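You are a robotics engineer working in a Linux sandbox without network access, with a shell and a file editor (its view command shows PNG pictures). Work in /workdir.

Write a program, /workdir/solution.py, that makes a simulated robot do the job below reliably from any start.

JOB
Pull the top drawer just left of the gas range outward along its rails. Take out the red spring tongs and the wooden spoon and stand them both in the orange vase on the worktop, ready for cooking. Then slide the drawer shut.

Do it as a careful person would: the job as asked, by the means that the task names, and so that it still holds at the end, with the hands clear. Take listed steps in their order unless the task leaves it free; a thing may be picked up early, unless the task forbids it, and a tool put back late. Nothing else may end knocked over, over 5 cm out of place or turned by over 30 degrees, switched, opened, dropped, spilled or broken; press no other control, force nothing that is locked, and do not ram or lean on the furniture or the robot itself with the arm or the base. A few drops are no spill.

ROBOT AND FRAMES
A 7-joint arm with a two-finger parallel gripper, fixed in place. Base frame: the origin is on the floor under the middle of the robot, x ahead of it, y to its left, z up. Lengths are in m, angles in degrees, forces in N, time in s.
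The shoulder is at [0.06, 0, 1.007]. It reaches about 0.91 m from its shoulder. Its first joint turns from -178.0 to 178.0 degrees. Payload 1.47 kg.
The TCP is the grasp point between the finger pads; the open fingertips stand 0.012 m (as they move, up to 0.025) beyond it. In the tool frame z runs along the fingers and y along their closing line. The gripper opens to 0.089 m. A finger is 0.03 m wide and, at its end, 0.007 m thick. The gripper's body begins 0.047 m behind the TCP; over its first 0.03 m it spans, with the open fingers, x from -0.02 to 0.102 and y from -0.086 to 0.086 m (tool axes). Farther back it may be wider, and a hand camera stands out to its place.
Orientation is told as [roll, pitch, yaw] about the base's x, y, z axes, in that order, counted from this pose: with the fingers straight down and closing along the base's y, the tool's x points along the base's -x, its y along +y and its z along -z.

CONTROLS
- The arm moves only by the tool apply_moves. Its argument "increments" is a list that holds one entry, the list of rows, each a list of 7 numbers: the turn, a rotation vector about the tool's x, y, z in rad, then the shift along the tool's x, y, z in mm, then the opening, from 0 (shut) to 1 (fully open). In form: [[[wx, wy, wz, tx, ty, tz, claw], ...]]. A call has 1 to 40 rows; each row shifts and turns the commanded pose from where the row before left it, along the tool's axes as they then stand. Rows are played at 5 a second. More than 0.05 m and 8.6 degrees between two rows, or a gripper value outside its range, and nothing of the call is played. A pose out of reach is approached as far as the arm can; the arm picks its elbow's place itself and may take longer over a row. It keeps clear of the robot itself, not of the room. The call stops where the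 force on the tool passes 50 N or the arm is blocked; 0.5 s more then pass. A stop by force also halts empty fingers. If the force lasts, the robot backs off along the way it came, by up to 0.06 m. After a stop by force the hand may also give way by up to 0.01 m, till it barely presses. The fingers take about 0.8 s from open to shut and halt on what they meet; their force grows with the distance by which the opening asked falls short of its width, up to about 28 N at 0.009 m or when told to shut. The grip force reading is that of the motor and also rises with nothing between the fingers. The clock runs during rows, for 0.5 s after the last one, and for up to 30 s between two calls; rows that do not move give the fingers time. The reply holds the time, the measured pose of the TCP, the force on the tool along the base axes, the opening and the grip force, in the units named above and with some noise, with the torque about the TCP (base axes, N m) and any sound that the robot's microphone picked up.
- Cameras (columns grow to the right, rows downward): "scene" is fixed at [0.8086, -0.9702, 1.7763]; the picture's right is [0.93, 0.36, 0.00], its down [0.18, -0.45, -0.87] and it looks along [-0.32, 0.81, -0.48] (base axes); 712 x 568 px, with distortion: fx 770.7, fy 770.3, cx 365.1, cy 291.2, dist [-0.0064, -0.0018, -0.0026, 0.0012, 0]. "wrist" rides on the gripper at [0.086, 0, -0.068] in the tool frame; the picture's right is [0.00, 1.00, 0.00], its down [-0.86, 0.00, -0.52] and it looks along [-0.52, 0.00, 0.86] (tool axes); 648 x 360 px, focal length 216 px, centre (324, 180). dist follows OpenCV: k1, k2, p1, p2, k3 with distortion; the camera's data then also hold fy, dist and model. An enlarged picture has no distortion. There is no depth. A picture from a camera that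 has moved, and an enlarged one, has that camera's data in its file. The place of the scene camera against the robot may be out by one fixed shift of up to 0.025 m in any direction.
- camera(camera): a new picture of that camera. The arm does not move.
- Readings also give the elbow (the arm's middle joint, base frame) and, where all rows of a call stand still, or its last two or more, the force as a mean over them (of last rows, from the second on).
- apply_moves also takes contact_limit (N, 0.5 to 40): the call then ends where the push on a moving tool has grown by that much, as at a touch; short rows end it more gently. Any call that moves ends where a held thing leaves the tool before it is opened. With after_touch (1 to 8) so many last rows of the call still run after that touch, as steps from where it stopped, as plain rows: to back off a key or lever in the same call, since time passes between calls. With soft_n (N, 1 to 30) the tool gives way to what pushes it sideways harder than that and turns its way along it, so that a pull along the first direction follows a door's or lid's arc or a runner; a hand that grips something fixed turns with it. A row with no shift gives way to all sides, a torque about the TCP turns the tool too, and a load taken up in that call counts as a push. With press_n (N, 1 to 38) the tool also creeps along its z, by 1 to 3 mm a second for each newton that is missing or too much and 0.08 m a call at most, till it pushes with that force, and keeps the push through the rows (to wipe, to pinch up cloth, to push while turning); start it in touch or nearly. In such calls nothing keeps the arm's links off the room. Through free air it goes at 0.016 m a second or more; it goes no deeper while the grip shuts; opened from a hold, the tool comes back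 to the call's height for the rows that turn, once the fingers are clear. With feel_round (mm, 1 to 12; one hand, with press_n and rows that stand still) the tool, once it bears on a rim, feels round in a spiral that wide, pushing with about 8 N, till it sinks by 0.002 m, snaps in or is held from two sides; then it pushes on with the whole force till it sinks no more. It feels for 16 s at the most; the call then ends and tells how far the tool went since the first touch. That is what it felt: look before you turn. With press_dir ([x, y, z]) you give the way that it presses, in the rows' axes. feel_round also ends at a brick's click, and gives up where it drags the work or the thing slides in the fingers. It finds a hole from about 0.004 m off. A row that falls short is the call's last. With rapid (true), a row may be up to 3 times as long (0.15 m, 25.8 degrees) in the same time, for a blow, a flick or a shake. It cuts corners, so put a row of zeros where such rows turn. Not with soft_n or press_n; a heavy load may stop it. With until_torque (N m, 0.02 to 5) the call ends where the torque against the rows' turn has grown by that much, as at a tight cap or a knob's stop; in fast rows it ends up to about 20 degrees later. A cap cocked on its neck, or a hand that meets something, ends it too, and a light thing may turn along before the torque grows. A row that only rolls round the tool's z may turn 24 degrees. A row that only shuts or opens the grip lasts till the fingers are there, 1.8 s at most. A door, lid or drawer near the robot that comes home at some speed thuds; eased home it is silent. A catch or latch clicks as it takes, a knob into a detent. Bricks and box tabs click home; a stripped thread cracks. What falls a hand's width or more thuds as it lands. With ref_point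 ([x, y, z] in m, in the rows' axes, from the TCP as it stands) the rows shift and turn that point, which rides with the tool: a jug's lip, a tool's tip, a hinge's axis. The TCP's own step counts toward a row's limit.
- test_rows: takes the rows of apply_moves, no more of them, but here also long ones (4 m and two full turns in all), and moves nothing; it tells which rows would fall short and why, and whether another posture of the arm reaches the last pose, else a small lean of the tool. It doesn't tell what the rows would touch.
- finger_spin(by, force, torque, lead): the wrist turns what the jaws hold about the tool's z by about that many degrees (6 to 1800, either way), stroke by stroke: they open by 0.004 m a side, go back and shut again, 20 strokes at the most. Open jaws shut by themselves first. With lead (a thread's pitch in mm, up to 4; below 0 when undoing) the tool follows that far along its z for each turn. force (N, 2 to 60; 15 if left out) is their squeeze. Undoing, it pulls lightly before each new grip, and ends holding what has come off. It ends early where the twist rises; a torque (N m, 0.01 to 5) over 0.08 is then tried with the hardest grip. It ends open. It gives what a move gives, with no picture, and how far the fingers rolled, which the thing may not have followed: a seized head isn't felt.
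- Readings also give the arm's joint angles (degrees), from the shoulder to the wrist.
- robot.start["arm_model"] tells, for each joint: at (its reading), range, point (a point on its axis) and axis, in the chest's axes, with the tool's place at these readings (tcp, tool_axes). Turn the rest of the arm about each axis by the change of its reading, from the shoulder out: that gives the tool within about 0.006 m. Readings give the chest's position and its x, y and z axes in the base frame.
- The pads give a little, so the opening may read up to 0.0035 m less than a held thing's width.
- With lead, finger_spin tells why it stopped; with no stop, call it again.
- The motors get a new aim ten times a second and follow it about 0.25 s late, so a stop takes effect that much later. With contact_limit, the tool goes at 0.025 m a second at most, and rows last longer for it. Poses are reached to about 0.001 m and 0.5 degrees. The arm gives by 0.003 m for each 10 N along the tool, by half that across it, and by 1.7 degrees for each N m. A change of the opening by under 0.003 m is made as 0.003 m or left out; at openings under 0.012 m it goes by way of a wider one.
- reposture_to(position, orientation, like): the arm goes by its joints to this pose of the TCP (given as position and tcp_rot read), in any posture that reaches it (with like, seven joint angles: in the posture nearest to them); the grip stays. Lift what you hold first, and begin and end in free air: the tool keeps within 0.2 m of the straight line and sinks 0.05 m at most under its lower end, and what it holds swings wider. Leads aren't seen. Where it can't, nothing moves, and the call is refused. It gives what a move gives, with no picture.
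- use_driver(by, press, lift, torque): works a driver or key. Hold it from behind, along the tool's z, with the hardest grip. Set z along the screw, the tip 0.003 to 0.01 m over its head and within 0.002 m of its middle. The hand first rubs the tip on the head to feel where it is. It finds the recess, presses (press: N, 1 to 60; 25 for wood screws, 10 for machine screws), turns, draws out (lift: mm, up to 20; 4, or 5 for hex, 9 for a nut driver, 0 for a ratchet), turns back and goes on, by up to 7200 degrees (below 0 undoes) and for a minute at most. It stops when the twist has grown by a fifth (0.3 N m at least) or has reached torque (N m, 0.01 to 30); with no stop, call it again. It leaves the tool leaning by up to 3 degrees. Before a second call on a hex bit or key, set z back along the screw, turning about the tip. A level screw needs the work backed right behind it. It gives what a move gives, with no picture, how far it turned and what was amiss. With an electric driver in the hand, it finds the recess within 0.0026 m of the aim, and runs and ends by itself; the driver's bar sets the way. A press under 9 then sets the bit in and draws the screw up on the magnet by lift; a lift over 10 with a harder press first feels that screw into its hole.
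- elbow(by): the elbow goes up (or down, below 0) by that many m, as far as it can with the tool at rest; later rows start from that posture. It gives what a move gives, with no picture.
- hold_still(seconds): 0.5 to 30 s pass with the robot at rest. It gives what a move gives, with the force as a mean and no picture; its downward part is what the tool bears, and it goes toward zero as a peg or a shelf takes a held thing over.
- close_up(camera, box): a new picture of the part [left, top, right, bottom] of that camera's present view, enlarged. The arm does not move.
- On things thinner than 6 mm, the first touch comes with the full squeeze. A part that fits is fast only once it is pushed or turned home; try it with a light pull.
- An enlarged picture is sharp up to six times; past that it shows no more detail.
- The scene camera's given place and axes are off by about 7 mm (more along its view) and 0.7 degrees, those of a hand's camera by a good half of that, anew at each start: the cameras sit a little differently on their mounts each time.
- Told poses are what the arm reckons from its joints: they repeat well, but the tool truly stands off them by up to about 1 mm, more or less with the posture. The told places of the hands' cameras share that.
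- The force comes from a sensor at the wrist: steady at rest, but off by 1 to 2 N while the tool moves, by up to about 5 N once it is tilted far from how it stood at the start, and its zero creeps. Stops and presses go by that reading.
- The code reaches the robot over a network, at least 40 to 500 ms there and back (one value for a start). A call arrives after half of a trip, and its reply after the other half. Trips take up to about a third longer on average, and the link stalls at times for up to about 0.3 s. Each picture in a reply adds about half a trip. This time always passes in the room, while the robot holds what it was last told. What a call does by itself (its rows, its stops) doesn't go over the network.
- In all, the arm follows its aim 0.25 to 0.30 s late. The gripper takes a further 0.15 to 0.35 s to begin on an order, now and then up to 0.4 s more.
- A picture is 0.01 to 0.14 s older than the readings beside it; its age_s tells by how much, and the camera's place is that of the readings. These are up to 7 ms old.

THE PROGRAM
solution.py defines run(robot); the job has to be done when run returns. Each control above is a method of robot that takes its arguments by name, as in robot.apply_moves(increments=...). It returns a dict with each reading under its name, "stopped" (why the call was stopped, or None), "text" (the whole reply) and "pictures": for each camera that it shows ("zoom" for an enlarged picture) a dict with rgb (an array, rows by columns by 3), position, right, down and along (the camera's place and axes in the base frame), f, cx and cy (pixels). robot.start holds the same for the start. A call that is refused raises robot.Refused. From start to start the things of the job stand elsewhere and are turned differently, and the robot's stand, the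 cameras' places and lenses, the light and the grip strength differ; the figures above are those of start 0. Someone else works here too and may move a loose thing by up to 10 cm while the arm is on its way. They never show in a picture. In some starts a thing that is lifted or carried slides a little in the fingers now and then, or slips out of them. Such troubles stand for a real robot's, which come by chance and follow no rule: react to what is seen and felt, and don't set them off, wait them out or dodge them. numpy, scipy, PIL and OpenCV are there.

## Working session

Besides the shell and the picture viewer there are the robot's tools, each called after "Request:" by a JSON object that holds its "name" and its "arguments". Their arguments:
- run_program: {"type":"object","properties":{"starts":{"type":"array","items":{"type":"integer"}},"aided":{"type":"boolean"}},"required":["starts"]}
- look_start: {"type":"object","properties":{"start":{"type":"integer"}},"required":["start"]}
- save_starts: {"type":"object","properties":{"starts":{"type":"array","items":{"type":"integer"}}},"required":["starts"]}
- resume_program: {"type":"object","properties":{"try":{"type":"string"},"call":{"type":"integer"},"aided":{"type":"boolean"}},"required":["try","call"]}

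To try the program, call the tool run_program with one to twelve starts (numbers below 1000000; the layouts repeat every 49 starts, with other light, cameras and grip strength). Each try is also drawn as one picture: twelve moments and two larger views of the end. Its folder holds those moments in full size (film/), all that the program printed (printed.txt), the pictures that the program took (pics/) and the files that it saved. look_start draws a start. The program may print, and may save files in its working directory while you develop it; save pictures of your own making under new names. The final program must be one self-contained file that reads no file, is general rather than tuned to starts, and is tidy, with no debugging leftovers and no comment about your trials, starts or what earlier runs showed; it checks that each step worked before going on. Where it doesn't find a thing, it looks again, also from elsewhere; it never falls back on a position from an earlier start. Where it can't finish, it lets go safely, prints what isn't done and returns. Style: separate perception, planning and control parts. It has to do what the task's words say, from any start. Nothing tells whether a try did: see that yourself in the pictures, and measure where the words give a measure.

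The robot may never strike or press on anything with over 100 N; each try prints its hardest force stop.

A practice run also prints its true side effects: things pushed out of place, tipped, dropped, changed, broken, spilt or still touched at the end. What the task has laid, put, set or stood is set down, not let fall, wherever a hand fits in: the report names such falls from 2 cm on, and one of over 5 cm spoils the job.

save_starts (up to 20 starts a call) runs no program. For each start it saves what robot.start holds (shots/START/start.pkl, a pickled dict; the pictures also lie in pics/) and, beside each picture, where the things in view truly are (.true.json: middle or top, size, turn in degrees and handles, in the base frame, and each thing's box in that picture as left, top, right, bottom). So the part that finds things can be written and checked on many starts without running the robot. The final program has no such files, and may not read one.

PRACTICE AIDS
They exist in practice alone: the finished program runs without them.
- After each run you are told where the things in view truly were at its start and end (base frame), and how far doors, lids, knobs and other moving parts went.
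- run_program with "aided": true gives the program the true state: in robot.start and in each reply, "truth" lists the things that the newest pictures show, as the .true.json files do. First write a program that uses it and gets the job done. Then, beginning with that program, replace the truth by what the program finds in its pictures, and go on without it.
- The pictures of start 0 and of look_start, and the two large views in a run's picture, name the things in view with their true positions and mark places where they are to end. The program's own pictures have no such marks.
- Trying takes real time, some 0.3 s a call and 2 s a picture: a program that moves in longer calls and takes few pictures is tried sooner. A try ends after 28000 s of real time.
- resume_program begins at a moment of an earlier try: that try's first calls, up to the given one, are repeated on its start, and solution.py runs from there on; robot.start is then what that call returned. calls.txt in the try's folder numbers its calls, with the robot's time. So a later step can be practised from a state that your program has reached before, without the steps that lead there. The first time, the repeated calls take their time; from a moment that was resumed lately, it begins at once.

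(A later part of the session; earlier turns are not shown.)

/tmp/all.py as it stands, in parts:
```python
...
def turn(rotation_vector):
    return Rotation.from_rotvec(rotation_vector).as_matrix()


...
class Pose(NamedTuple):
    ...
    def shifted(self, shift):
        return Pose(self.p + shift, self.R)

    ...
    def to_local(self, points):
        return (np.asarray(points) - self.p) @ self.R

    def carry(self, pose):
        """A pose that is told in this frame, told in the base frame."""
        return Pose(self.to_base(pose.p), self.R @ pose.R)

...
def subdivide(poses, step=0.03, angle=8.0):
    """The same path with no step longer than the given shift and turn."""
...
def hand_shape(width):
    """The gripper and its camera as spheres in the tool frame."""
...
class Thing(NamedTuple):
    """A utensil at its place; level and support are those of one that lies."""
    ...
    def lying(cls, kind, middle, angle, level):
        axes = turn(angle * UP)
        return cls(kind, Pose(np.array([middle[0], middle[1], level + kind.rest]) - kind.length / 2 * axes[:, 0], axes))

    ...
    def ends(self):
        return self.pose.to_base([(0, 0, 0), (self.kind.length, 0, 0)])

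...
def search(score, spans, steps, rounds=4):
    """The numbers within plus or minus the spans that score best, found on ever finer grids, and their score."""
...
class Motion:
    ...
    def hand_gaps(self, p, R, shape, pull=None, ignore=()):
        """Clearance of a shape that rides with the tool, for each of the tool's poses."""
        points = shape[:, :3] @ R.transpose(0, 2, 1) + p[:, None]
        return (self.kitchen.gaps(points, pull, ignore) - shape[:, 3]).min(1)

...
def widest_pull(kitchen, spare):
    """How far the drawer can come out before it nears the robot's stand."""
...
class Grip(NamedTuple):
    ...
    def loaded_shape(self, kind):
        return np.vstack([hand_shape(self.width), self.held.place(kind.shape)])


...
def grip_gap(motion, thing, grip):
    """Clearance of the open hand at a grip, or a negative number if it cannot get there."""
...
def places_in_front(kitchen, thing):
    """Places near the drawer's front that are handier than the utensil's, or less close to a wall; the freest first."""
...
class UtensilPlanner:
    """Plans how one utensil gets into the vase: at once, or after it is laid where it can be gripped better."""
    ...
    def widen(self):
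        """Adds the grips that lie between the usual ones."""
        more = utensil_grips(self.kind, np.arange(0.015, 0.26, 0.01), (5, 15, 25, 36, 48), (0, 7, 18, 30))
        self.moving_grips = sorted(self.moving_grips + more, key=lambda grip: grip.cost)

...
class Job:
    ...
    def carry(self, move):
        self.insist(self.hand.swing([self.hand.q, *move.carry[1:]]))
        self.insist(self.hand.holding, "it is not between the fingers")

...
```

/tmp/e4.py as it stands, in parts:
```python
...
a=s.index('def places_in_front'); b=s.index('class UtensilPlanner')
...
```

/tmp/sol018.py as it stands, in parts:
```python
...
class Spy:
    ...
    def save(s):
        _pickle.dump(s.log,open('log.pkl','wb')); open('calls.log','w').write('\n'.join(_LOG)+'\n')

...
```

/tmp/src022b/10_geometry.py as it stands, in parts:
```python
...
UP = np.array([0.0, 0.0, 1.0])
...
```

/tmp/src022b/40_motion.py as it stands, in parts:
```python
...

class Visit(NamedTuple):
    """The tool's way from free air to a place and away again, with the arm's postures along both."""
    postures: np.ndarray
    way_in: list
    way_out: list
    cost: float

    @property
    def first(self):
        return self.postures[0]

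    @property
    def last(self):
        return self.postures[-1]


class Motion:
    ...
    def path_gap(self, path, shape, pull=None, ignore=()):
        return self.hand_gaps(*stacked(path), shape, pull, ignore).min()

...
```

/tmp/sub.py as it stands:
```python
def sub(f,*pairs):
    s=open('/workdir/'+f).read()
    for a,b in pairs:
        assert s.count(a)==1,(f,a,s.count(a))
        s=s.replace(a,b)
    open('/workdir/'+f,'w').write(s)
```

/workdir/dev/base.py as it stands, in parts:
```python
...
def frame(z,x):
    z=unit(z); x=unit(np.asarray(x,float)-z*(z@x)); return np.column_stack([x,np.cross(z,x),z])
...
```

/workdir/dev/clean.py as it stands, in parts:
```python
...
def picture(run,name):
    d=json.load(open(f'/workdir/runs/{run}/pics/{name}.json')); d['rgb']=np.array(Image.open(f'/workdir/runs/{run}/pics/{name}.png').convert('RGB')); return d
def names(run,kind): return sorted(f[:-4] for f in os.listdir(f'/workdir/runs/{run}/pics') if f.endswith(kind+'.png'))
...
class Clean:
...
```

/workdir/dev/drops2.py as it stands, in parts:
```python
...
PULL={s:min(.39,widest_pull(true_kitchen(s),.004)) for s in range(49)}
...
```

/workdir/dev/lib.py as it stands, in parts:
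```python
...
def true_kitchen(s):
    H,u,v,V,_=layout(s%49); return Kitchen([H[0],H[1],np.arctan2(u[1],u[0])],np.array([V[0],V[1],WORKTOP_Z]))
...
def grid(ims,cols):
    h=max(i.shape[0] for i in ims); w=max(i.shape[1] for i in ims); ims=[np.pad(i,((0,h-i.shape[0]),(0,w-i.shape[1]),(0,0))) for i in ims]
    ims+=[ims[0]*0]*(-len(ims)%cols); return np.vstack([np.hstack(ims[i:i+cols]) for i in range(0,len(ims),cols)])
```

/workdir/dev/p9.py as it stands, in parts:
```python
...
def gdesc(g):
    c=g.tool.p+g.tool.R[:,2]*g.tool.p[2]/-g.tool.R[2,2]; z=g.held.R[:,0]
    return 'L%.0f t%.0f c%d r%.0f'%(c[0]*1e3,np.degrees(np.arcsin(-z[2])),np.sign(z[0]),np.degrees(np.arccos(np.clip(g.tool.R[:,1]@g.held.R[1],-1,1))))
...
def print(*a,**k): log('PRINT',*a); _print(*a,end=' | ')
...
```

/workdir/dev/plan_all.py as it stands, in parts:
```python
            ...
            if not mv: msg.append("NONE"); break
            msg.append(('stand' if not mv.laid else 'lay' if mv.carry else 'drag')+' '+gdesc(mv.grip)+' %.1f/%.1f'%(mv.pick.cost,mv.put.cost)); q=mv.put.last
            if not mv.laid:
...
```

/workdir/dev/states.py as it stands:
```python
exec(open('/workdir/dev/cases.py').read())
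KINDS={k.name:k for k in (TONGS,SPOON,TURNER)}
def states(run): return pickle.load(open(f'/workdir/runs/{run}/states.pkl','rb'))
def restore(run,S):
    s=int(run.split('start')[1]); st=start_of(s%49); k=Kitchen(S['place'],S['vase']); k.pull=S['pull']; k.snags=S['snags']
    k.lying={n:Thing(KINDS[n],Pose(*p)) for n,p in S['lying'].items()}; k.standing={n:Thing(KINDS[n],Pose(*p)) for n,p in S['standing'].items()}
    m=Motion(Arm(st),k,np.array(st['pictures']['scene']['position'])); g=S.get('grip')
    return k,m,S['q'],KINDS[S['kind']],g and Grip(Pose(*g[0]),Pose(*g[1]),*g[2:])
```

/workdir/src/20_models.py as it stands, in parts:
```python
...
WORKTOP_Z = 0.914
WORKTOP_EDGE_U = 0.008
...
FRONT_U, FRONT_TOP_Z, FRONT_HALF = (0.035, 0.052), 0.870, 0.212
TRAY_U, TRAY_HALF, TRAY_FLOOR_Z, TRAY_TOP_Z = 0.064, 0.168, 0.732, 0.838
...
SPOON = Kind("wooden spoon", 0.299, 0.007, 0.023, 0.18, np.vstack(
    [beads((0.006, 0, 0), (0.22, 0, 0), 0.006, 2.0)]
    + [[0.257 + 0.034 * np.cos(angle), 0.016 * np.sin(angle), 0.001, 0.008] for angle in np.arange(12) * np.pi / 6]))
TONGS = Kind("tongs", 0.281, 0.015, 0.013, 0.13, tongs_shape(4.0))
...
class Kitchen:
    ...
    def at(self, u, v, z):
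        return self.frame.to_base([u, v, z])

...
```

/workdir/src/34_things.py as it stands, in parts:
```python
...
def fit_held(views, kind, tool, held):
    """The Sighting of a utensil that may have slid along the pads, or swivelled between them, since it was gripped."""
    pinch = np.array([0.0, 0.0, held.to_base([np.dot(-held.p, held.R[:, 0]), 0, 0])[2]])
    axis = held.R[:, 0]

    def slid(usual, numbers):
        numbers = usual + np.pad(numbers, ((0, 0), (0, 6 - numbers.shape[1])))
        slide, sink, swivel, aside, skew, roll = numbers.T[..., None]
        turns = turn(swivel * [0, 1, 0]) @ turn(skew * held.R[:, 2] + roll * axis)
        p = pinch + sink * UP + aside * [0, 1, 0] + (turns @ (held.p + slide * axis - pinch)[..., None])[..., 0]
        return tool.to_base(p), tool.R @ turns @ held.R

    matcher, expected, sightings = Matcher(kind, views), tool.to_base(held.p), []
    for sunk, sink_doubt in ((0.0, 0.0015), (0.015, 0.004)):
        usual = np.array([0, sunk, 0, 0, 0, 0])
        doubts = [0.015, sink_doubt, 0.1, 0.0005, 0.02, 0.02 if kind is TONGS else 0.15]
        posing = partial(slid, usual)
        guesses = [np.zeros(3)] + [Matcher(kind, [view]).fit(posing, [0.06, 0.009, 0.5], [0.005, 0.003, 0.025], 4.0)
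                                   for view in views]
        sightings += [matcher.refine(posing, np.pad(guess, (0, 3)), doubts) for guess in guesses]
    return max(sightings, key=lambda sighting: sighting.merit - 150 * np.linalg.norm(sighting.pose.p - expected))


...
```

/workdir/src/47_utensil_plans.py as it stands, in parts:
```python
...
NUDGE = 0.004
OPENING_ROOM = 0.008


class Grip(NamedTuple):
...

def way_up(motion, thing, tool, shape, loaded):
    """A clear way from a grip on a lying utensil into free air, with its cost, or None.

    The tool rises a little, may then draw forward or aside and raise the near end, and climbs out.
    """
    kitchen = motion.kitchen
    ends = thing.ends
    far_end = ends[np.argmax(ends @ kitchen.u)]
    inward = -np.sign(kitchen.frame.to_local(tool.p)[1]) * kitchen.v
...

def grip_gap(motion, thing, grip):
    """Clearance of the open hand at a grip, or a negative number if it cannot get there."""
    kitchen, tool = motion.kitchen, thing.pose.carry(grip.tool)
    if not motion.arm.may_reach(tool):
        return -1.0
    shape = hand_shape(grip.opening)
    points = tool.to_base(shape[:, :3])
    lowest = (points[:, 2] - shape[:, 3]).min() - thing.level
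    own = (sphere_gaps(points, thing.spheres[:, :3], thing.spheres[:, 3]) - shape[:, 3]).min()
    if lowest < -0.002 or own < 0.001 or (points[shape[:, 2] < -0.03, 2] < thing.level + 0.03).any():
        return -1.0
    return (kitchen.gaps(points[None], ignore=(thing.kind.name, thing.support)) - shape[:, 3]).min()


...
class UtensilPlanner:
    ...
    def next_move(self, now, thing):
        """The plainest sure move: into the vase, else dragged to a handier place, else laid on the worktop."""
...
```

View /tmp/v/a.png

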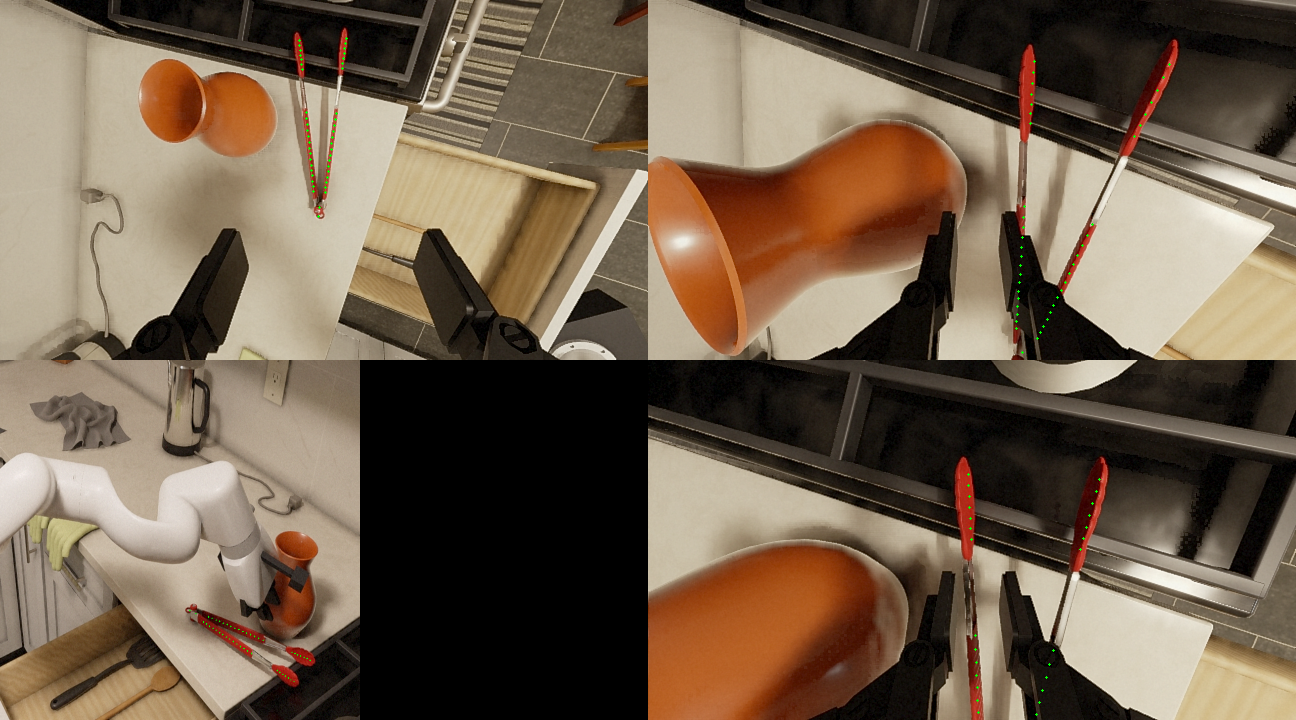

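```bash
cd /workdir && export OMP_NUM_THREADS=1; python3 - <<'E'
exec(open('/workdir/dev/sub.py').read())
sub('src/34_things.py',
('''    """The Sighting of a utensil that may have slid along the pads, or swivelled between them, since it was gripped."""
''','''    """The Sighting of a utensil that may have slid along the pads, or swivelled between them, since it was gripped.

    The tongs are tall enough to be held still when they have sunk far toward the fingertips.
    """
'''),
('''in ((0.0, 0.0015), (0.015, 0.004)):''','''in [(0.0, 0.0015)] + [(0.015, 0.004)] * (kind is TONGS):'''))
E
cat > /tmp/f.py <<'E'
exec(open('/workdir/dev/clean.py').read())
for run in ('021_start142','021_start160'):
    S=states(run); k,m,q,kind,_=restore(run,S[0]); print(run,k.pull,np.round(k.frame.to_local(m.arm.shoulder),3),np.round(k.frame.to_local(k.vase),3))
    for n,t in k.lying.items(): print(n,np.round(k.frame.to_local(t.ends),3).tolist())
    for kind in (TONGS,SPOON):
        if kind.name not in k.lying: continue
        P=UtensilPlanner(m,kind); P.widen(); th=k.lying[kind.name]
        ok=sorted([(-grip_gap(m,th,g),gdesc(g)) for g in P.moving_grips+P.standing_grips]); ok=[(round(-x*1e3),d) for x,d in ok if x<-.003]; print(len(ok),ok[:14])
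C=Clean('021_start142'); print(names(C.run,'wrist'))
N=[int(n[:3]) for n in names(C.run,'wrist')]
save('/tmp/v/a.png',grid([gam(picture(C.run,names(C.run,'wrist')[i])['rgb'],.75) for i in (-2,-1)]+[cv2.resize(np.array(Image.open(f)) [...,:3],(452,360)) for f in sorted(glob.glob('runs/021_start142/film/*'))[4:8:3]],2))
E
python3 /tmp/f.py; grep look_over runs/021_start160/calls.log | head -3
```

```text
021_start142 0.19479884816298573 [-0.388  0.239  1.007] [0.352 0.113 0.914]
tongs [[0.203, -0.16, 0.747], [-0.07, -0.097, 0.747]]
wooden spoon [[-0.087, 0.01, 0.739], [0.212, 0.015, 0.739]]
turner [[-0.135, 0.11, 0.742], [0.192, 0.118, 0.742]]
19 [(12, 'L255 y-31 t5 c-1 r18'), (10, 'L255 y31 t5 c-1 r30'), (8, 'L245 y30 t5 c-1 r30'), (8, 'L185 y-24 t36 c1 r18'), (6, 'L245 y-30 t5 c-1 r18'), (6, 'L255 y-31 t-0 c-1 r12'), (6, 'L235 y29 t15 c-1 r30'), (6, 'L255 y-31 t15 c-1 r30'), (6, 'L175 y-23 t42 c1 r24'), (5, 'L255 y-31 t10 c-1 r0'), (5, 'L225 y28 t15 c-1 r30'), (5, 'L255 y-31 t5 c-1 r7'), (5, 'L255 y-31 t5 c-1 r0'), (5, 'L195 y-25 t36 c1 r0')]
16 [(11, 'L25 y0 t5 c1 r0'), (10, 'L25 y-0 t5 c1 r7'), (9, 'L25 y0 t5 c1 r7'), (9, 'L35 y0 t-0 c1 r0'), (8, 'L15 y0 t5 c1 r7'), (8, 'L15 y-0 t5 c1 r7'), (7, 'L15 y0 t5 c1 r0'), (6, 'L35 y0 t-5 c1 r7'), (6, 'L35 y0 t-5 c1 r0'), (6, 'L35 y-0 t-5 c1 r7'), (5, 'L45 y0 t-5 c1 r0'), (4, 'L35 y-0 t5 c1 r7'), (4, 'L35 y0 t5 c1 r0'), (4, 'L45 y-0 t-5 c1 r7')]
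021_start160 0.15250258143285667 [-0.338  0.284  1.007] [0.396 0.097 0.914]
turner [[0.04, 0.109, 0.742], [0.367, 0.116, 0.742]]
tongs [[0.334, -0.015, 0.747], [0.076, -0.126, 0.747]]
wooden spoon [[0.06, 0.014, 0.739], [0.353, 0.074, 0.739]]
0 []
0 []
['000_wrist', '002_wrist', '006_wrist', '012_wrist', '015_wrist', '017_wrist', '036_wrist', '041_wrist', '046_wrist', '051_wrist', '056_wrist', '061_wrist', '066_wrist', '071_wrist', '076_wrist', '081_wrist', '086_wrist', '091_wrist']
> look_over
< look_over ('NONE', ['floor', 'pull 0.151 true 0.147', 'woo [-11, 83, 54] tilt0 at [0.06, 0.02, 0.36, 0.02]', 'tur [0, 3, 0] tilt0 at [0.04, 0.11, 0.37, 0.11]'])
> look_over
```

View /tmp/v/a.png

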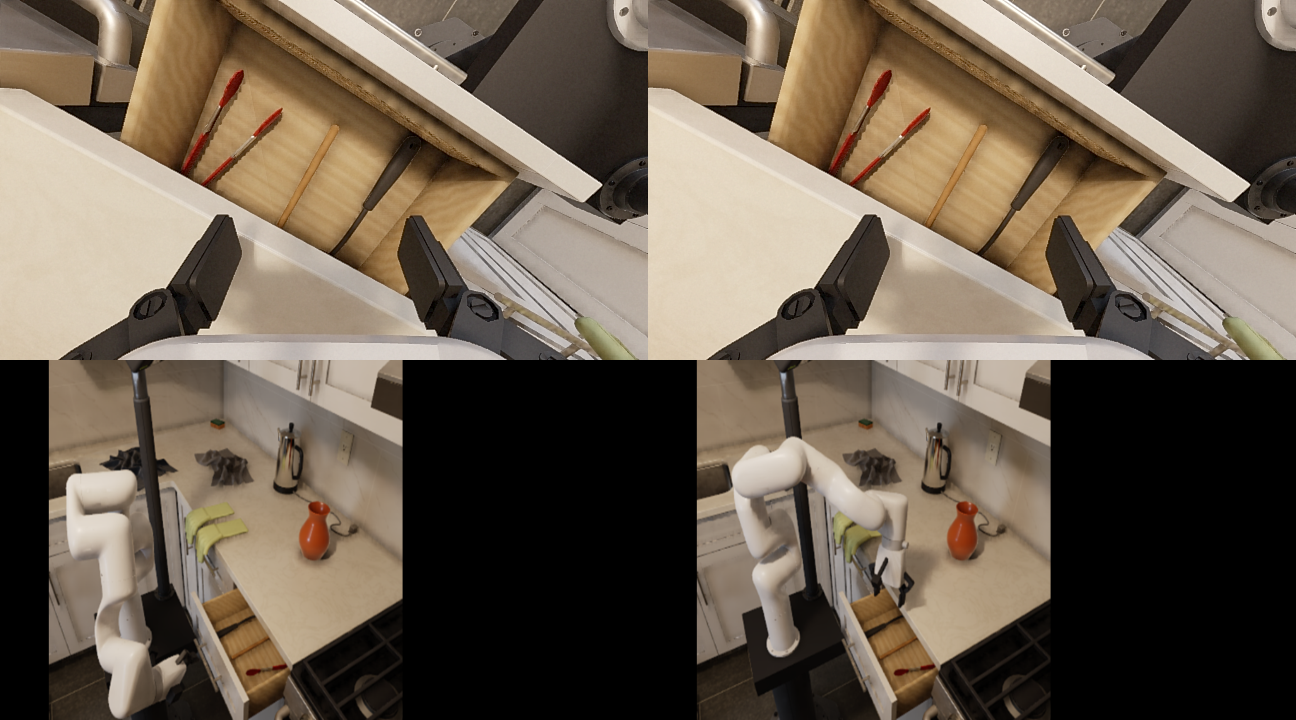

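```bash
cd /workdir && export OMP_NUM_THREADS=1; cat > /tmp/g.py <<'E'
exec(open('/workdir/dev/clean.py').read())
run='021_start142'; S=states(run); k,m,q,kind,_=restore(run,S[0]); PULL=float(sys.argv[2]); d=PULL-k.pull; k.pull=PULL
k.lying={n:Thing(t.kind,t.pose.shifted(-d*k.u)) for n,t in k.lying.items()}
kind={'t':TONGS,'w':SPOON}[sys.argv[1]]
if kind is SPOON: del k.lying['tongs']
th=k.lying[kind.name]; P=UtensilPlanner(m,kind); P.widen()
def twist(thing,tool,shape,loaded):
    ch=np.array(list(product((.012,.018,.024,.03),np.radians((-90,-70,-50,50,70,90)),(-.015,0,.015),(-.015,0,.015),(0,.02,.04),(.7,1,1.5))))
    i=np.arange(16)[:,None]; rising,drawing,climbing=(np.clip((i-a)/b,0,1) for a,b in ((0,2),(2,9),(11,4)))
    out=[]; ig=(thing.kind.name,thing.support)
    for b in np.array_split(ch,len(ch)//60):
        rise,psi,du,dv,more,power=b.T[...,None,None]
        T=turn((drawing*psi*UP).reshape(-1,3)).reshape(len(b),-1,3,3)
        centre=k.at((FRONT_U[1]-k.pull+.008)/2,0,tool.p[2])+du*k.u+dv*k.v
        off=(T[:,-1]@(thing.ends.mean(0)-tool.p))[:,None]
        goal=centre-(off@k.v)[...,None]*k.v*(1 if loaded else .5)
        p=tool.p+drawing**power*(goal-tool.p)+(rising*rise+more*drawing**3+climbing*.2)*UP
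        g=m.hand_gaps(p.reshape(-1,3),(T@tool.R).reshape(-1,3,3),shape,ignore=ig).reshape(len(b),-1)
        out+=[(x[1:].min(),c,x) for x,c in zip(g,b)]
    return max(out,key=lambda o:o[0])
def tryall(th,N=8):
    ok=sorted([(-grip_gap(m,th,g),i,g) for i,g in enumerate(P.moving_grips+P.standing_grips)])
    for x,_,g in [o for o in ok if o[0]<-.003][:N]:
        tool=th.pose.carry(g.tool); e=twist(th,tool,hand_shape(g.opening),False); l=twist(th,tool,g.loaded_shape(kind),True)
        print(gdesc(g),'gap %.0f empty %.0f loaded %.0f'%(-x*1e3,e[0]*1e3,l[0]*1e3),np.round(l[1]*[1e3,57.3,1e3,1e3,1e3,10]).astype(int).tolist(),np.round(l[2]*1e3).astype(int).tolist(),flush=True)
tryall(th,5); print('after drag')
th=places_in_front(k,th)[0][1]; k.lying[kind.name]=th; print(np.round(k.frame.to_local(th.ends),3).tolist()); tryall(th)
E
(python3 /tmp/g.py t .2 > /tmp/d0.txt & python3 /tmp/g.py w .2 > /tmp/d1.txt; wait); cat /tmp/d0.txt /tmp/d1.txt
```

```text
L255 y-31 t5 c-1 r18 gap 13 empty 1 loaded -4 [12, -70, 15, 0, 40, 7] [2, 2, 1, 1, 0, 2, 2, -4, 1, 7, 2, 13, 16, 33, 55, 78]
L255 y-31 t-0 c-1 r12 gap 10 empty -1 loaded -1 [12, 90, -15, 0, 20, 7] [2, 2, -1, 2, 2, 4, 1, -1, 3, 5, 11, 6, 24, 2, 7, 50]
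L255 y31 t5 c-1 r30 gap 10 empty 1 loaded -5 [18, 90, 15, -15, 40, 7] [-1, -1, -1, 1, 1, 0, 0, 0, -2, -5, -3, 4, 11, 17, 33, 71]
L245 y-30 t5 c-1 r18 gap 9 empty -1 loaded -3 [12, -70, 15, 0, 40, 7] [2, 2, -1, 1, 0, 2, 3, -3, 0, 8, 2, 13, 16, 33, 55, 78]
L255 y-31 t5 c-1 r7 gap 9 empty -2 loaded -2 [12, -70, 15, 0, 20, 7] [2, 2, -2, 0, 0, 0, 1, -1, 2, 3, -1, 6, 11, 23, 46, 76]
after drag
[[0.165, -0.084, 0.747], [-0.116, -0.084, 0.747]]
L225 y28 t-5 c-1 r30 gap 17 empty 9 loaded -2 [30, 90, 15, -15, 40, 7] [17, 8, -2, 1, 2, 2, 5, 6, 2, 1, 5, 8, 15, 37, 56, 78]
L235 y-29 t-5 c-1 r7 gap 15 empty 6 loaded 2 [18, 90, 0, -15, 20, 10] [15, 8, 2, 3, 5, 4, 8, 6, 5, 6, 7, 4, 13, 9, 18, 65]
L255 y-31 t-15 c-1 r7 gap 15 empty 9 loaded 6 [24, 90, -15, -15, 40, 15] [15, 16, 8, 6, 6, 8, 10, 11, 13, 12, 14, 12, 14, 26, 39, 71]
L255 y-31 t-15 c-1 r0 gap 15 empty 10 loaded 8 [24, 90, 0, 15, 0, 15] [15, 16, 8, 8, 8, 9, 14, 10, 8, 8, 10, 9, 13, 10, 10, 44]
L235 y29 t-10 c-1 r24 gap 15 empty 6 loaded 3 [18, 90, 15, -15, 40, 7] [15, 11, 5, 9, 10, 5, 3, 5, 7, 6, 7, 11, 14, 31, 51, 74]
L205 y26 t5 c-1 r30 gap 15 empty 3 loaded -1 [18, 70, 15, -15, 40, 15] [15, 7, 0, 1, 1, 0, 2, 3, 3, 0, -1, 4, 11, 1, 25, 74]
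L215 y27 t-0 c-1 r24 gap 14 empty 4 loaded 0 [12, 70, 15, -15, 40, 15] [14, 9, 4, 8, 9, 4, 0, 0, 0, 1, 4, 8, 8, 2, 20, 69]
L235 y-29 t-5 c-1 r18 gap 14 empty 5 loaded 1 [18, 90, 0, -15, 40, 10] [14, 8, 1, 5, 8, 6, 8, 6, 5, 6, 1, 2, 13, 6, 46, 78]
L25 y0 t5 c1 r0 gap 14 empty 5 loaded 5 [12, -90, 0, 0, 40, 10] [14, 10, 5, 6, 8, 12, 14, 12, 7, 11, 8, 12, 17, 38, 57, 78]
L25 y-0 t5 c1 r7 gap 14 empty 4 loaded 4 [12, -90, -15, 0, 40, 10] [14, 9, 4, 5, 7, 10, 12, 12, 7, 5, 5, 8, 19, 41, 72, 78]
L25 y0 t5 c1 r7 gap 13 empty 4 loaded 4 [12, -90, 15, 0, 40, 7] [13, 9, 4, 4, 6, 10, 11, 4, 5, 13, 15, 16, 8, 33, 43, 78]
L35 y0 t-0 c1 r0 gap 12 empty 3 loaded 3 [12, -90, 0, 0, 20, 15] [12, 7, 3, 3, 6, 8, 9, 9, 7, 3, 6, 5, 17, 23, 51, 74]
L15 y0 t5 c1 r7 gap 8 empty 8 loaded 7 [12, -90, 15, 0, 40, 10] [8, 11, 11, 11, 12, 14, 13, 12, 7, 10, 10, 16, 8, 33, 42, 78]
after dragTraceback (most recent call last):
  File "/tmp/g.py", line 27, in <module>
    th=places_in_front(k,th)[0][1]; k.lying[kind.name]=th; print(np.round(k.frame.to_local(th.ends),3).tolist()); tryall(th)
       ~~~~~~~~~~~~~~~~~~~~~^^^
IndexError: list index out of range
```

```bash
cd /workdir && export OMP_NUM_THREADS=1; cat > /tmp/g2.py <<'E'
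exec(open('/workdir/dev/clean.py').read())
run='021_start142'; S=states(run); k,m,q,kind,_=restore(run,S[0]); PULL=float(sys.argv[2]); d=PULL-k.pull; k.pull=PULL
k.lying={n:Thing(t.kind,t.pose.shifted(-d*k.u)) for n,t in k.lying.items()}
kind={'t':TONGS,'w':SPOON}[sys.argv[1]]
if kind is SPOON: del k.lying['tongs']
th=k.lying[kind.name]; P=UtensilPlanner(m,kind); P.widen(); rng=np.random.default_rng(0)
N=22; knots=np.array([0,2,5,8,11,14,17,21]); B=np.array([np.interp(np.arange(N),knots,e) for e in np.eye(len(knots))]).T[:,1:]
def twist(thing,tool,shape,loaded,psi):
    ig=(thing.kind.name,thing.support); i=np.arange(N)[:,None]; rising,drawing,climbing=(np.clip((i-a)/b,0,1) for a,b in ((0,2),(2,12),(14,7)))
    T=turn(drawing*psi*UP); centre=k.at((FRONT_U[1]-k.pull+.008)/2,0,tool.p[2]); off=T[-1]@(thing.ends.mean(0)-tool.p)
    goal=centre-(off@k.v)*k.v*(1 if loaded else .3); p0=tool.p+drawing*(goal-tool.p)+(rising*.016+.03*drawing**3+climbing*.18)*UP; R0=T@tool.R
    def ev(X):
        D=B@X; p=p0+D[...,:3]; R=turn(D[...,3:].reshape(-1,3)*8).reshape(len(X),N,3,3)@R0
        g=m.hand_gaps(p.reshape(-1,3),R.reshape(-1,3,3),shape,ignore=ig).reshape(len(X),N)
        return (np.maximum(.012-g,0)**2).sum(1)+.004*(np.diff(X,axis=1,prepend=0)**2).sum((1,2)),g
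    X=np.zeros((len(knots)-1,6))
    for it in range(24):
        E=rng.normal(size=(20,*X.shape))*.004*(1-it/30); c,g=ev(np.concatenate([X+E,X-E])); w=np.argsort(np.argsort(c))/39.; X=X-np.tensordot(w[:20]-w[20:],E,1)/4
    c,g=ev(X[None]); return g[0,1:].min(),np.degrees(psi),g[0]
def tryall(th,G):
    for g in G:
        t0=time.time(); tool=th.pose.carry(g.tool); e=max((twist(th,tool,hand_shape(g.opening),False,s) for s in (-1.5,1.5)),key=lambda o:o[0]); l=max((twist(th,tool,g.loaded_shape(kind),True,s) for s in (-1.5,1.5)),key=lambda o:o[0])
        print(gdesc(g),'c%.1f gap %.0f empty %.0f (%.0f) loaded %.0f (%.0f)'%(g.cost,grip_gap(m,th,g)*1e3,e[0]*1e3,e[1],l[0]*1e3,l[1]),np.round(l[2]*1e3).astype(int).tolist(),'%.1fs'%(time.time()-t0),flush=True)
def good(th,n): return [g for g in sorted(P.moving_grips+P.standing_grips,key=lambda g:g.cost) if grip_gap(m,th,g)>.007][:n]
tryall(th,good(th,6)); print('after drag')
v=k.frame.to_local(th.ends.mean(0))[1]
th=Thing.lying(kind,k.at(TRAY_U+.015+kind.length/2-k.pull,max(v,-.085),0),k.angle+np.pi*(kind is TONGS),TRAY_FLOOR_Z); k.lying[kind.name]=th; print(np.round(k.frame.to_local(th.ends),3).tolist()); tryall(th,good(th,6))
E
(python3 /tmp/g2.py t .2 > /tmp/d0.txt & python3 /tmp/g2.py w .2 > /tmp/d1.txt; wait); cat /tmp/d0.txt /tmp/d1.txt
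```

```text
L255 y-31 t5 c-1 r7 c7.5 gap 9 empty 12 (86) loaded -4 (86) [2, 11, 12, 13, 11, 12, 11, 9, 7, -4, 5, 8, 10, 14, 15, 20, 20, 24, 21, 14, 22, 45] 1.7s
L255 y-31 t-0 c-1 r12 c7.8 gap 10 empty 12 (-86) loaded 7 (86) [2, 13, 15, 15, 15, 14, 14, 12, 11, 9, 7, 11, 11, 11, 13, 13, 19, 19, 20, 14, 27, 49] 1.8s
L245 y-30 t5 c-1 r18 c7.9 gap 9 empty 12 (-86) loaded 3 (86) [2, 11, 14, 13, 13, 12, 11, 6, 3, 4, 3, 4, 8, 13, 14, 15, 12, 23, 27, 15, 26, 42] 1.7s
L185 y-24 t36 c1 r18 c8.1 gap 8 empty 12 (-86) loaded 10 (86) [2, 10, 12, 11, 11, 11, 11, 10, 11, 12, 11, 12, 11, 11, 11, 14, 17, 16, 15, 17, 31, 48] 1.6s
L255 y-31 t-5 c-1 r18 c8.3 gap 7 empty 12 (-86) loaded 10 (86) [2, 14, 16, 15, 13, 13, 13, 12, 13, 12, 10, 11, 10, 12, 14, 17, 25, 26, 22, 27, 44, 61] 1.6s
L255 y-31 t5 c-1 r18 c8.3 gap 13 empty 13 (-86) loaded 5 (86) [2, 13, 14, 13, 12, 11, 10, 7, 5, 5, 5, 7, 9, 11, 15, 13, 17, 22, 23, 15, 25, 46] 1.6s
after drag
[[0.16, -0.085, 0.747], [-0.121, -0.085, 0.747]]
L215 y-27 t-0 c-1 r0 c0.6 gap 12 empty 12 (86) loaded 9 (86) [12, 13, 13, 13, 11, 10, 9, 10, 10, 11, 12, 12, 13, 12, 14, 22, 21, 19, 18, 17, 27, 50] 1.9s
L215 y-27 t-5 c-1 r0 c0.6 gap 7 empty 12 (-86) loaded 12 (86) [7, 12, 14, 13, 13, 14, 12, 12, 13, 14, 15, 16, 16, 16, 14, 17, 21, 23, 20, 18, 23, 41] 2.0s
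L215 y-27 t5 c-1 r0 c0.6 gap 9 empty 12 (86) loaded 5 (-86) [9, 12, 13, 15, 11, 7, 5, 7, 8, 5, 8, 10, 11, 11, 12, 13, 11, 18, 20, 42, 69, 78] 2.0s
L225 y-28 t-5 c-1 r0 c1.0 gap 14 empty 12 (86) loaded 11 (86) [14, 14, 13, 13, 12, 11, 12, 11, 13, 13, 14, 15, 15, 15, 16, 17, 17, 17, 16, 16, 24, 45] 1.9s
L215 y-27 t5 c-1 r7 c1.1 gap 10 empty 12 (-86) loaded 2 (86) [10, 11, 13, 11, 11, 11, 6, 2, 7, 10, 14, 13, 13, 14, 16, 18, 18, 31, 25, 25, 34, 54] 1.9s
L235 y-29 t-5 c-1 r0 c1.3 gap 9 empty 12 (86) loaded 9 (86) [9, 14, 14, 13, 13, 11, 9, 11, 12, 14, 14, 14, 16, 17, 16, 19, 20, 14, 16, 20, 29, 56] 1.9s
L45 y0 t-5 c1 r0 c2.4 gap 8 empty 12 (-86) loaded 12 (-86) [8, 12, 16, 15, 15, 16, 16, 13, 14, 13, 13, 13, 12, 14, 17, 19, 18, 24, 36, 40, 51, 69] 0.9s
L35 y0 t-0 c1 r0 c2.7 gap 12 empty 12 (-86) loaded 12 (-86) [12, 12, 13, 13, 14, 15, 17, 19, 17, 14, 13, 15, 13, 12, 14, 14, 16, 22, 41, 46, 54, 70] 0.9s
L35 y0 t5 c1 r0 c2.7 gap 8 empty 12 (-86) loaded 12 (86) [8, 12, 14, 14, 14, 14, 14, 14, 14, 13, 14, 16, 14, 13, 14, 14, 16, 22, 36, 37, 45, 63] 0.9s
L25 y0 t5 c1 r0 c3.1 gap 14 empty 12 (86) loaded 13 (-86) [14, 14, 13, 14, 15, 16, 18, 17, 14, 13, 13, 15, 13, 13, 14, 14, 15, 19, 32, 33, 40, 57] 1.0s
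L45 y-0 t-5 c1 r7 c3.6 gap 7 empty 12 (86) loaded 11 (-86) [7, 11, 12, 12, 14, 16, 13, 13, 14, 12, 11, 13, 13, 13, 15, 18, 18, 19, 30, 43, 57, 78] 0.9s
L25 y-0 t5 c1 r7 c4.3 gap 14 empty 12 (86) loaded 12 (-86) [14, 13, 12, 13, 14, 16, 17, 19, 18, 15, 13, 14, 13, 14, 15, 17, 17, 20, 35, 53, 60, 77] 1.0s
after drag
[[-0.121, 0.013, 0.739], [0.178, 0.013, 0.739]]
L75 y0 t-5 c1 r0 c1.3 gap 7 empty 12 (-86) loaded 12 (-86) [7, 12, 12, 12, 12, 14, 14, 14, 14, 12, 13, 16, 14, 13, 15, 15, 16, 21, 38, 38, 42, 58] 1.0s
L65 y0 t-5 c1 r0 c1.7 gap 7 empty 11 (86) loaded 12 (-86) [7, 12, 12, 13, 14, 14, 14, 14, 14, 12, 13, 14, 13, 14, 17, 15, 15, 22, 37, 38, 44, 60] 1.1s
L65 y0 t5 c1 r0 c1.7 gap 8 empty 11 (-86) loaded 12 (86) [8, 12, 15, 14, 14, 13, 12, 13, 13, 13, 15, 14, 13, 13, 16, 14, 15, 25, 43, 51, 58, 72] 1.0s
L55 y0 t-0 c1 r0 c2.0 gap 7 empty 12 (-86) loaded 12 (-86) [7, 13, 12, 13, 13, 14, 14, 16, 16, 13, 13, 15, 14, 13, 15, 15, 16, 17, 31, 39, 40, 50] 1.0s
L55 y0 t5 c1 r0 c2.0 gap 14 empty 11 (86) loaded 13 (-86) [14, 13, 13, 13, 13, 14, 14, 16, 15, 13, 13, 15, 14, 13, 13, 14, 15, 18, 33, 43, 44, 53] 1.0s
L45 y0 t5 c1 r0 c2.4 gap 8 empty 12 (86) loaded 12 (-86) [8, 13, 12, 12, 13, 15, 16, 18, 18, 14, 13, 14, 14, 13, 16, 14, 15, 19, 32, 33, 39, 55] 1.0s
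```

```bash
cd /workdir && export OMP_NUM_THREADS=1; python3 - <<'E'
exec(open('/workdir/dev/sub.py').read())
s=open('src/47_utensil_plans.py').read()
a=s.index('def way_up('); b=s.index('def grip_gap(')
new='''def stages(*counts):
    """How far each of the stages of a way has come at each step; each takes so many steps, one after the other."""
    steps = np.arange(sum(counts) + 1)[:, None]
    return [np.clip((steps - last) / count + 1, 0, 1) for count, last in zip(counts, np.cumsum(counts))]


def way_gaps(motion, thing, p, R, shape):
    """Clearance at each step of the ways p[way, step] from a grip on a lying utensil."""
    gaps = motion.hand_gaps(p.reshape(-1, 3), R.reshape(-1, 3, 3), shape, ignore=(thing.kind.name, thing.support))
    return gaps.reshape(p.shape[:2])


def tightness(gaps):
    """A cost for each way's clearances; it is infinite unless they grow from that at the grip to that of free air."""
    needs = np.minimum(gaps[0, 0], 0.008) - 0.002 + 0.0015 * np.maximum(np.arange(gaps.shape[1]) - 3, 0)
    clear = (gaps >= np.minimum(needs, 0.007)).all(1) & (gaps[:, -1] >= 0.02)
    return np.where(clear, 80 * np.maximum(0.02 - gaps[:, 4:].min(1), 0), np.inf)


def plain_way(motion, thing, tool, shape, loaded):
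    """The way on which the tool rises a little, may then draw forward or aside and raise the near end, and climbs."""
    kitchen = motion.kitchen
    ends = thing.ends
    far_end = ends[np.argmax(ends @ kitchen.u)]
    inward = -np.sign(kitchen.frame.to_local(tool.p)[1]) * kitchen.v
    choices = np.array(list(product((0.035, 0.016), (0, 0.03, 0.06, 0.09, 0.12, 0.16), (0, 0.025),
                                    np.radians((0, 18, 36) if loaded else (0,)), (0, 0.45, 1.0))))
    plainness = choices @ [-10, 3, 8, 1.0, 0.3] + 0.35
    rising, drawing, climbing = stages(2, 4, 6)
    top = WORKTOP_Z + (0.06 if loaded else 0.0)
    best, least = None, np.inf
    for batch in np.array_split(np.argsort(plainness), len(choices) // 12):
        if least < plainness[batch[0]]:
            break
        rise, forward, aside, pitch, slant = choices[batch].T[..., None, None]
        turns = turn((drawing * pitch * kitchen.v).reshape(-1, 3)).reshape(len(batch), -1, 3, 3)
        climb = np.maximum(top - thing.level - rise, 0.06) * (1 if loaded else 0.7)
        p = (far_end + turns @ (tool.p - far_end) + rising * rise * UP
             + drawing * (aside * inward - forward * kitchen.u) + climbing * climb * (UP - slant * kitchen.u))
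        R = turns @ tool.R
        costs = plainness[batch] + tightness(way_gaps(motion, thing, p, R, shape))
        k = int(np.argmin(costs))
        if costs[k] < least:
            best, least = [Pose(*pose) for pose in zip(p[k], R[k])], costs[k]
    return best and (best, least)


def crosswise_way(motion, thing, tool, shape, loaded):
    """The way on which the tool turns crosswise in the drawer's opening before it climbs, bent to keep clear."""
    kitchen = motion.kitchen
    rising, turning, climbing = stages(2, 18, 8)
    beyond = thing.pose.R[:, 0] * (thing.kind.length / 2 - thing.pose.to_local(tool.p)[0])
    inward = -np.sign(kitchen.frame.to_local(tool.p)[1]) * kitchen.v
    turns = turn(turning * np.arctan2(np.cross(beyond, inward)[2], beyond @ inward) * UP)
    goal = (kitchen.at((FRONT_U[1] - kitchen.pull + WORKTOP_EDGE_U) / 2, 0, tool.p[2])
            - (1.0 if loaded else 0.3) * np.linalg.norm(beyond) * inward)
    places = tool.p + turning * (goal - tool.p) + (0.016 * rising + 0.03 * turning ** 3 + 0.18 * climbing) * UP
    knots = [0, 2, 6, 10, 14, 18, 22, 28]
    shares = np.array([np.interp(np.arange(len(places)), knots, knot) for knot in np.eye(len(knots))[1:]]).T

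    def bent(bends):
        shifts, tilts = np.split(shares @ bends, 2, -1)
        return places + shifts, turn(8 * tilts.reshape(-1, 3)).reshape(len(bends), -1, 3, 3) @ turns @ tool.R

    def cost(bends):
        crowded = np.maximum(0.013 - way_gaps(motion, thing, *bent(bends), shape), 0)
        return (crowded ** 2).sum(1) + 0.005 * (np.diff(bends, axis=1, prepend=0) ** 2).sum((1, 2))

    p, R = bent(descend(cost, np.zeros((len(knots) - 1, 6)), 0.004, motion.random)[None])
    total = 2 + tightness(way_gaps(motion, thing, p, R, shape))[0]
    return ([Pose(*pose) for pose in zip(p[0], R[0])], total) if total < np.inf else None


def way_up(motion, thing, tool, shape, loaded):
    """A clear way from a grip on a lying utensil into free air, with its cost, or None."""
    way = plain_way(motion, thing, tool, shape, loaded)
    narrow = thing.support == "floor" and motion.kitchen.pull < NARROW_PULL
    return crosswise_way(motion, thing, tool, shape, loaded) if narrow and not way else way


'''
s=s[:a]+new+s[b:]
s=s.replace("OPENING_ROOM = 0.008\n","OPENING_ROOM = 0.008\nNARROW_PULL = 0.24\n")
open('src/47_utensil_plans.py','w').write(s)
sub('src/40_motion.py',('''class Visit(NamedTuple):''','''def descend(cost, numbers, reach, random, rounds=24):
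    """Numbers of lower cost, found by ranking random changes, and their opposites, of ever less reach."""
    for share in np.linspace(1, 0.2, rounds):
        changes = share * reach * random.normal(size=(20, *numbers.shape))
        ranks = np.argsort(np.argsort(cost(np.concatenate([numbers + changes, numbers - changes]))))
        numbers = numbers - np.tensordot(ranks[:20] - ranks[20:], changes, 1) / 160
    return numbers


class Visit(NamedTuple):'''))
E
cat > /tmp/h.py <<'E'
exec(open('/workdir/dev/clean.py').read())
run='021_start142'; S=states(run); k,m,q,kind,_=restore(run,S[0]); PULL=float(sys.argv[1]); d=PULL-k.pull; k.pull=PULL
k.lying={n:Thing(t.kind,t.pose.shifted(-d*k.u)) for n,t in k.lying.items()}
for kind in (TONGS,SPOON):
    P=UtensilPlanner(m,kind); th=k.lying[kind.name]
    for _ in range(5):
        t0=time.time(); mv=P.next_move(q,th)
        if not mv: print('(wide) %.0fs'%(time.time()-t0)); P.widen(); mv=P.next_move(q,th)
        if not mv: print("NONE"); break
        fine=subdivide(mv.pick.way_out,.004,1.5); ig=(kind.name,th.support)
        print(kind.name,'%.0fs'%(time.time()-t0),('stand' if not mv.laid else 'lay' if mv.carry else 'drag'),gdesc(mv.grip),'%.1f/%.1f'%(mv.pick.cost,mv.put.cost),'steps',len(mv.pick.way_in),len(mv.pick.way_out),'fine gap in %.0f out %.0f'%(1e3*m.path_gap(subdivide(mv.pick.way_in,.004,1.5),hand_shape(mv.grip.opening),ignore=ig),1e3*m.path_gap(fine[4:],mv.grip.loaded_shape(kind),ignore=ig)),flush=True); q=mv.put.last
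        if not mv.laid: k.standing[kind.name]=Thing(kind,mv.put.way_in[-1].carry(mv.grip.held)); break
        th=mv.laid; k.lying[kind.name]=th; print('   ->',np.round(k.frame.to_local(th.ends),3).tolist())
    del k.lying[kind.name]
E
(timeout 570 python3 /tmp/h.py .195 > /tmp/d0.txt 2>&1 & timeout 570 python3 /tmp/h.py .201 > /tmp/d1.txt 2>&1; wait); cat /tmp/d0.txt /tmp/d1.txt; grep -E "look_over \(|slide_once g|survey \(" runs/021_start142/calls.log | head -5 | cut -c1-330
```

```text
tongs 13s lay L255 y-31 t-0 c-1 r12 8.0/-0.0 steps 29 29 fine gap in 6 out 7
   -> [[0.05, 0.141, 0.929], [0.05, -0.14, 0.929]]
tongs 2s stand L205 y26 t-0 c-1 r0 -0.0/0.5 steps 13 13 fine gap in 78 out 67
wooden spoon 8s lay L35 y0 t-0 c1 r0 6.9/-0.0 steps 29 29 fine gap in 8 out 13
   -> [[0.015, 0.129, 0.921], [0.165, -0.129, 0.921]]
wooden spoon 10s stand L200 y0 t-0 c-1 r0 -0.0/2.4 steps 13 13 fine gap in 78 out 70
tongs 19s stand L250 y-31 t-0 c-1 r12 7.3/0.7 steps 29 29 fine gap in 7 out 10
wooden spoon 9s lay L35 y0 t-0 c1 r0 6.2/-0.0 steps 29 29 fine gap in 11 out 13
   -> [[0.015, 0.129, 0.921], [0.165, -0.129, 0.921]]
wooden spoon 10s stand L200 y0 t-0 c1 r0 -0.0/1.1 steps 13 13 fine gap in 78 out 70
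< survey ('kitchen err', [-1, 2], np.float64(0.05), 'vase', [0, -1], 'cal', np.True_, 'cam', [2, 2, -4, -7], 'scene', [19, 19, 1])
< slide_once goal 0.202 pull 0.196
< look_over ('FOUND', ['floor', 'pull 0.195 true 0.192', 'ton [0, -2, -2] tilt0 at [0.2, -0.16, -0.07, -0.1]', 'woo [-3, 1, 0] tilt0 at [-0.08, 0.01, 0.22, 0.01]', 'tur [-13, -2, 6] tilt0 at [-0.12, 0.11, 0.21, 0.11]'])
< look_over ('FOUND', ['floor', 'pull 0.195 true 0.192', 'woo [-11, 0, 2] tilt0 at [-0.08, 0.01, 0.22, 0.01]', 'tur [-18, -2, 5] tilt0 at [-0.12, 0.11, 0.21, 0.11]', 'ton [0, -2, -2] tilt0 at [0.2, -0.16, -0.07, -0.1]'])
< look_over ('FOUND', ['floor', 'pull 0.195 true 0.192', 'woo [-3, 0, 1] tilt0 at [-0.08, 0.01, 0.22, 0.01]', 'tur [-4, -3, 9] tilt0 at [-0.12, 0.11, 0.21, 0.11]', 'ton [1, -2, -2] tilt0 at [0.2, -0.16, -0.07, -0.1]'])
```

```bash
cd /workdir && export OMP_NUM_THREADS=1; python3 - <<'E'
import sys,re; sys.argv=['x','[]']
exec(open('/workdir/dev/drops2.py').read())
for f in sorted(glob.glob('runs/0[12]*/calls.log')):
    run=f.split('/')[1]; s=int(run.split('start')[1])%49
    if run<'017' or PULL[s]>.31: continue
    t=open(f).read(); g=re.findall(r'slide_once goal (\S+) pull (\S+)',t); l=re.search(r"pull (\S+) true (\S+)'",t)
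    print(run,s,'limit %.3f'%widest_pull(true_kitchen(s),0),[x for x in g if float(x[0])>0],l.groups(),re.search(r"kitchen err', (\[.*?\])",t)[1])
E
grep -B14 -A3 "slide_once goal 0.202" runs/021_start142/calls.log | cut -c1-200
```

```text
017_start86 37 limit 0.258 [('0.258', '0.250')] ('0.255', '0.254') [-2, 1]
017_start90 41 limit 0.256 [('0.155', '0.150'), ('0.252', '0.241'), ('0.115', '0.118')] ('0.250', '0.247') [-2, 2]
017_start92 43 limit 0.308 [('0.302', '0.296')] ('0.300', '0.300') [-1, 3]
017_start95 46 limit 0.304 [('0.300', '0.296')] ('0.302', '0.300') [-1, -2]
018_start66 17 limit 0.284 [('0.274', '0.270')] ('0.273', '0.273') [1, 2]
018_start67 18 limit 0.258 [('0.254', '0.246')] ('0.251', '0.250') [-1, -1]
018_start73 24 limit 0.306 [('0.302', '0.298')] ('0.304', '0.302') [-1, 1]
018_start74 25 limit 0.304 [('0.298', '0.294')] ('0.294', '0.292') [1, 2]
018_start83 34 limit 0.304 [('0.245', '0.241'), ('0.302', '0.291'), ('0.120', '0.124')] ('0.300', '0.298') [-1, 0]
020_start123 25 limit 0.304 [('0.300', '0.297')] ('0.296', '0.294') [0, 1]
020_start67 18 limit 0.258 [('0.256', '0.248')] ('0.253', '0.252') [-1, 0]
020_start73 24 limit 0.306 [('0.302', '0.296')] ('0.302', '0.300') [-1, 2]
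020_start939906 37 limit 0.258 [('0.256', '0.247')] ('0.252', '0.251') [-1, -1]
021_start142 44 limit 0.206 [('0.202', '0.196')] ('0.195', '0.192') [-1, 2]
021_start160 13 limit 0.156 [('0.154', '0.148')] ('0.151', '0.147') [-1, -3]
021_start161 14 limit 0.256 [('0.252', '0.248')] ('0.253', '0.252') [0, 0]
021_start167 20 limit 0.276 [('0.270', '0.267')] ('0.274', '0.271') [0, 0]
021_start173 26 limit 0.256 [('0.116', '0.111'), ('0.146', '0.141'), ('0.252', '0.243'), ('0.119', '0.126')] ('0.252', '0.250') [-1, -1]
  #9 repos t15  [0.1805, 0.4523, 1.2184] F [-0.6, -0.2, 0.1] T  w 0.0888 q [67, -8, 21, 91, -28, 87, 89] dq4   
  #11 repos t18  [0.2865, 0.462, 1.1502] F [-0.6, 0.6, -0.1] T  w 0.0888 q [20, -12, 38, 104, 11, 64, 27] dq1   
  #13 repos t22  [0.1554, 0.4506, 1.1615] F [-0.6, 0.8, 0.0] T  w 0.0888 q [86, -20, 8, 119, -41, 66, 77] dq1   
< survey ('kitchen err', [-1, 2], np.float64(0.05), 'vase', [0, -1], 'cal', np.True_, 'cam', [2, 2, -4, -7], 'scene', [19, 19, 1])
> slide_once
  #16 apply t26  [0.1557, 0.4505, 1.1613] F [-0.7, 0.7, 0.1] T  w 0.0363 q [86, -20, 8, 119, -41, 66, 77]    
  #17 repos t28  [0.3376, 0.3328, 0.943] F [-0.4, 0.3, 0.7] T  w 0.0363 q [49, -4, -12, 129, 32, 61, 115] dq3   
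  #18 repos t30  [0.3225, 0.3255, 0.8312] F [-0.7, 0.2, -0.4] T  w 0.0363 q [42, 11, -15, 142, 78, 62, 135] dq3   
  #19 apply t31  [0.3092, 0.3574, 0.8102] F [-0.6, 0.6, 0.5] T  w 0.0363 q [44, 15, -12, 140, 84, 60, 133]    
  #20 apply t33  [0.2979, 0.38, 0.7937] F [-0.8, 0.5, 0.4] T [-0.09, -0.13, -0.11] w 0.0363 q [46, 18, -9, 139, 89, 58, 131]  {'contact_limit': 8}  
  #21 apply t35  [0.298, 0.3796, 0.7934] F [-1.0, 0.1, 0.3] T  w 0.0117 q [46, 19, -9, 139, 89, 58, 130]    
  #22 apply t38  [0.2968, 0.1798, 0.7986] F [-1.7, 11.9, 11.6] T  w 0.012 q [32, 11, -29, 151, 63, 71, 120]    
  #23 apply t40  [0.2968, 0.1798, 0.7986] F [-0.8, 0.1, 0.6] T  w 0.0357 q [32, 11, -29, 151, 63, 71, 120]    
  #24 apply t42  [0.3213, 0.1199, 0.8324] F [-0.9, 0.3, 0.4] T  w 0.0357 q [26, 7, -35, 147, 50, 77, 124]    
< slide_once goal 0.202 pull 0.196
> track_vase
< track_vase (np.float64(0.001), [0, -1])
  #26 apply t44  [0.3212, 0.1203, 0.8321] F [-0.9, 0.5, 0.5] T  w 0.0888 q [26, 7, -35, 147, 50, 77, 124]    
```

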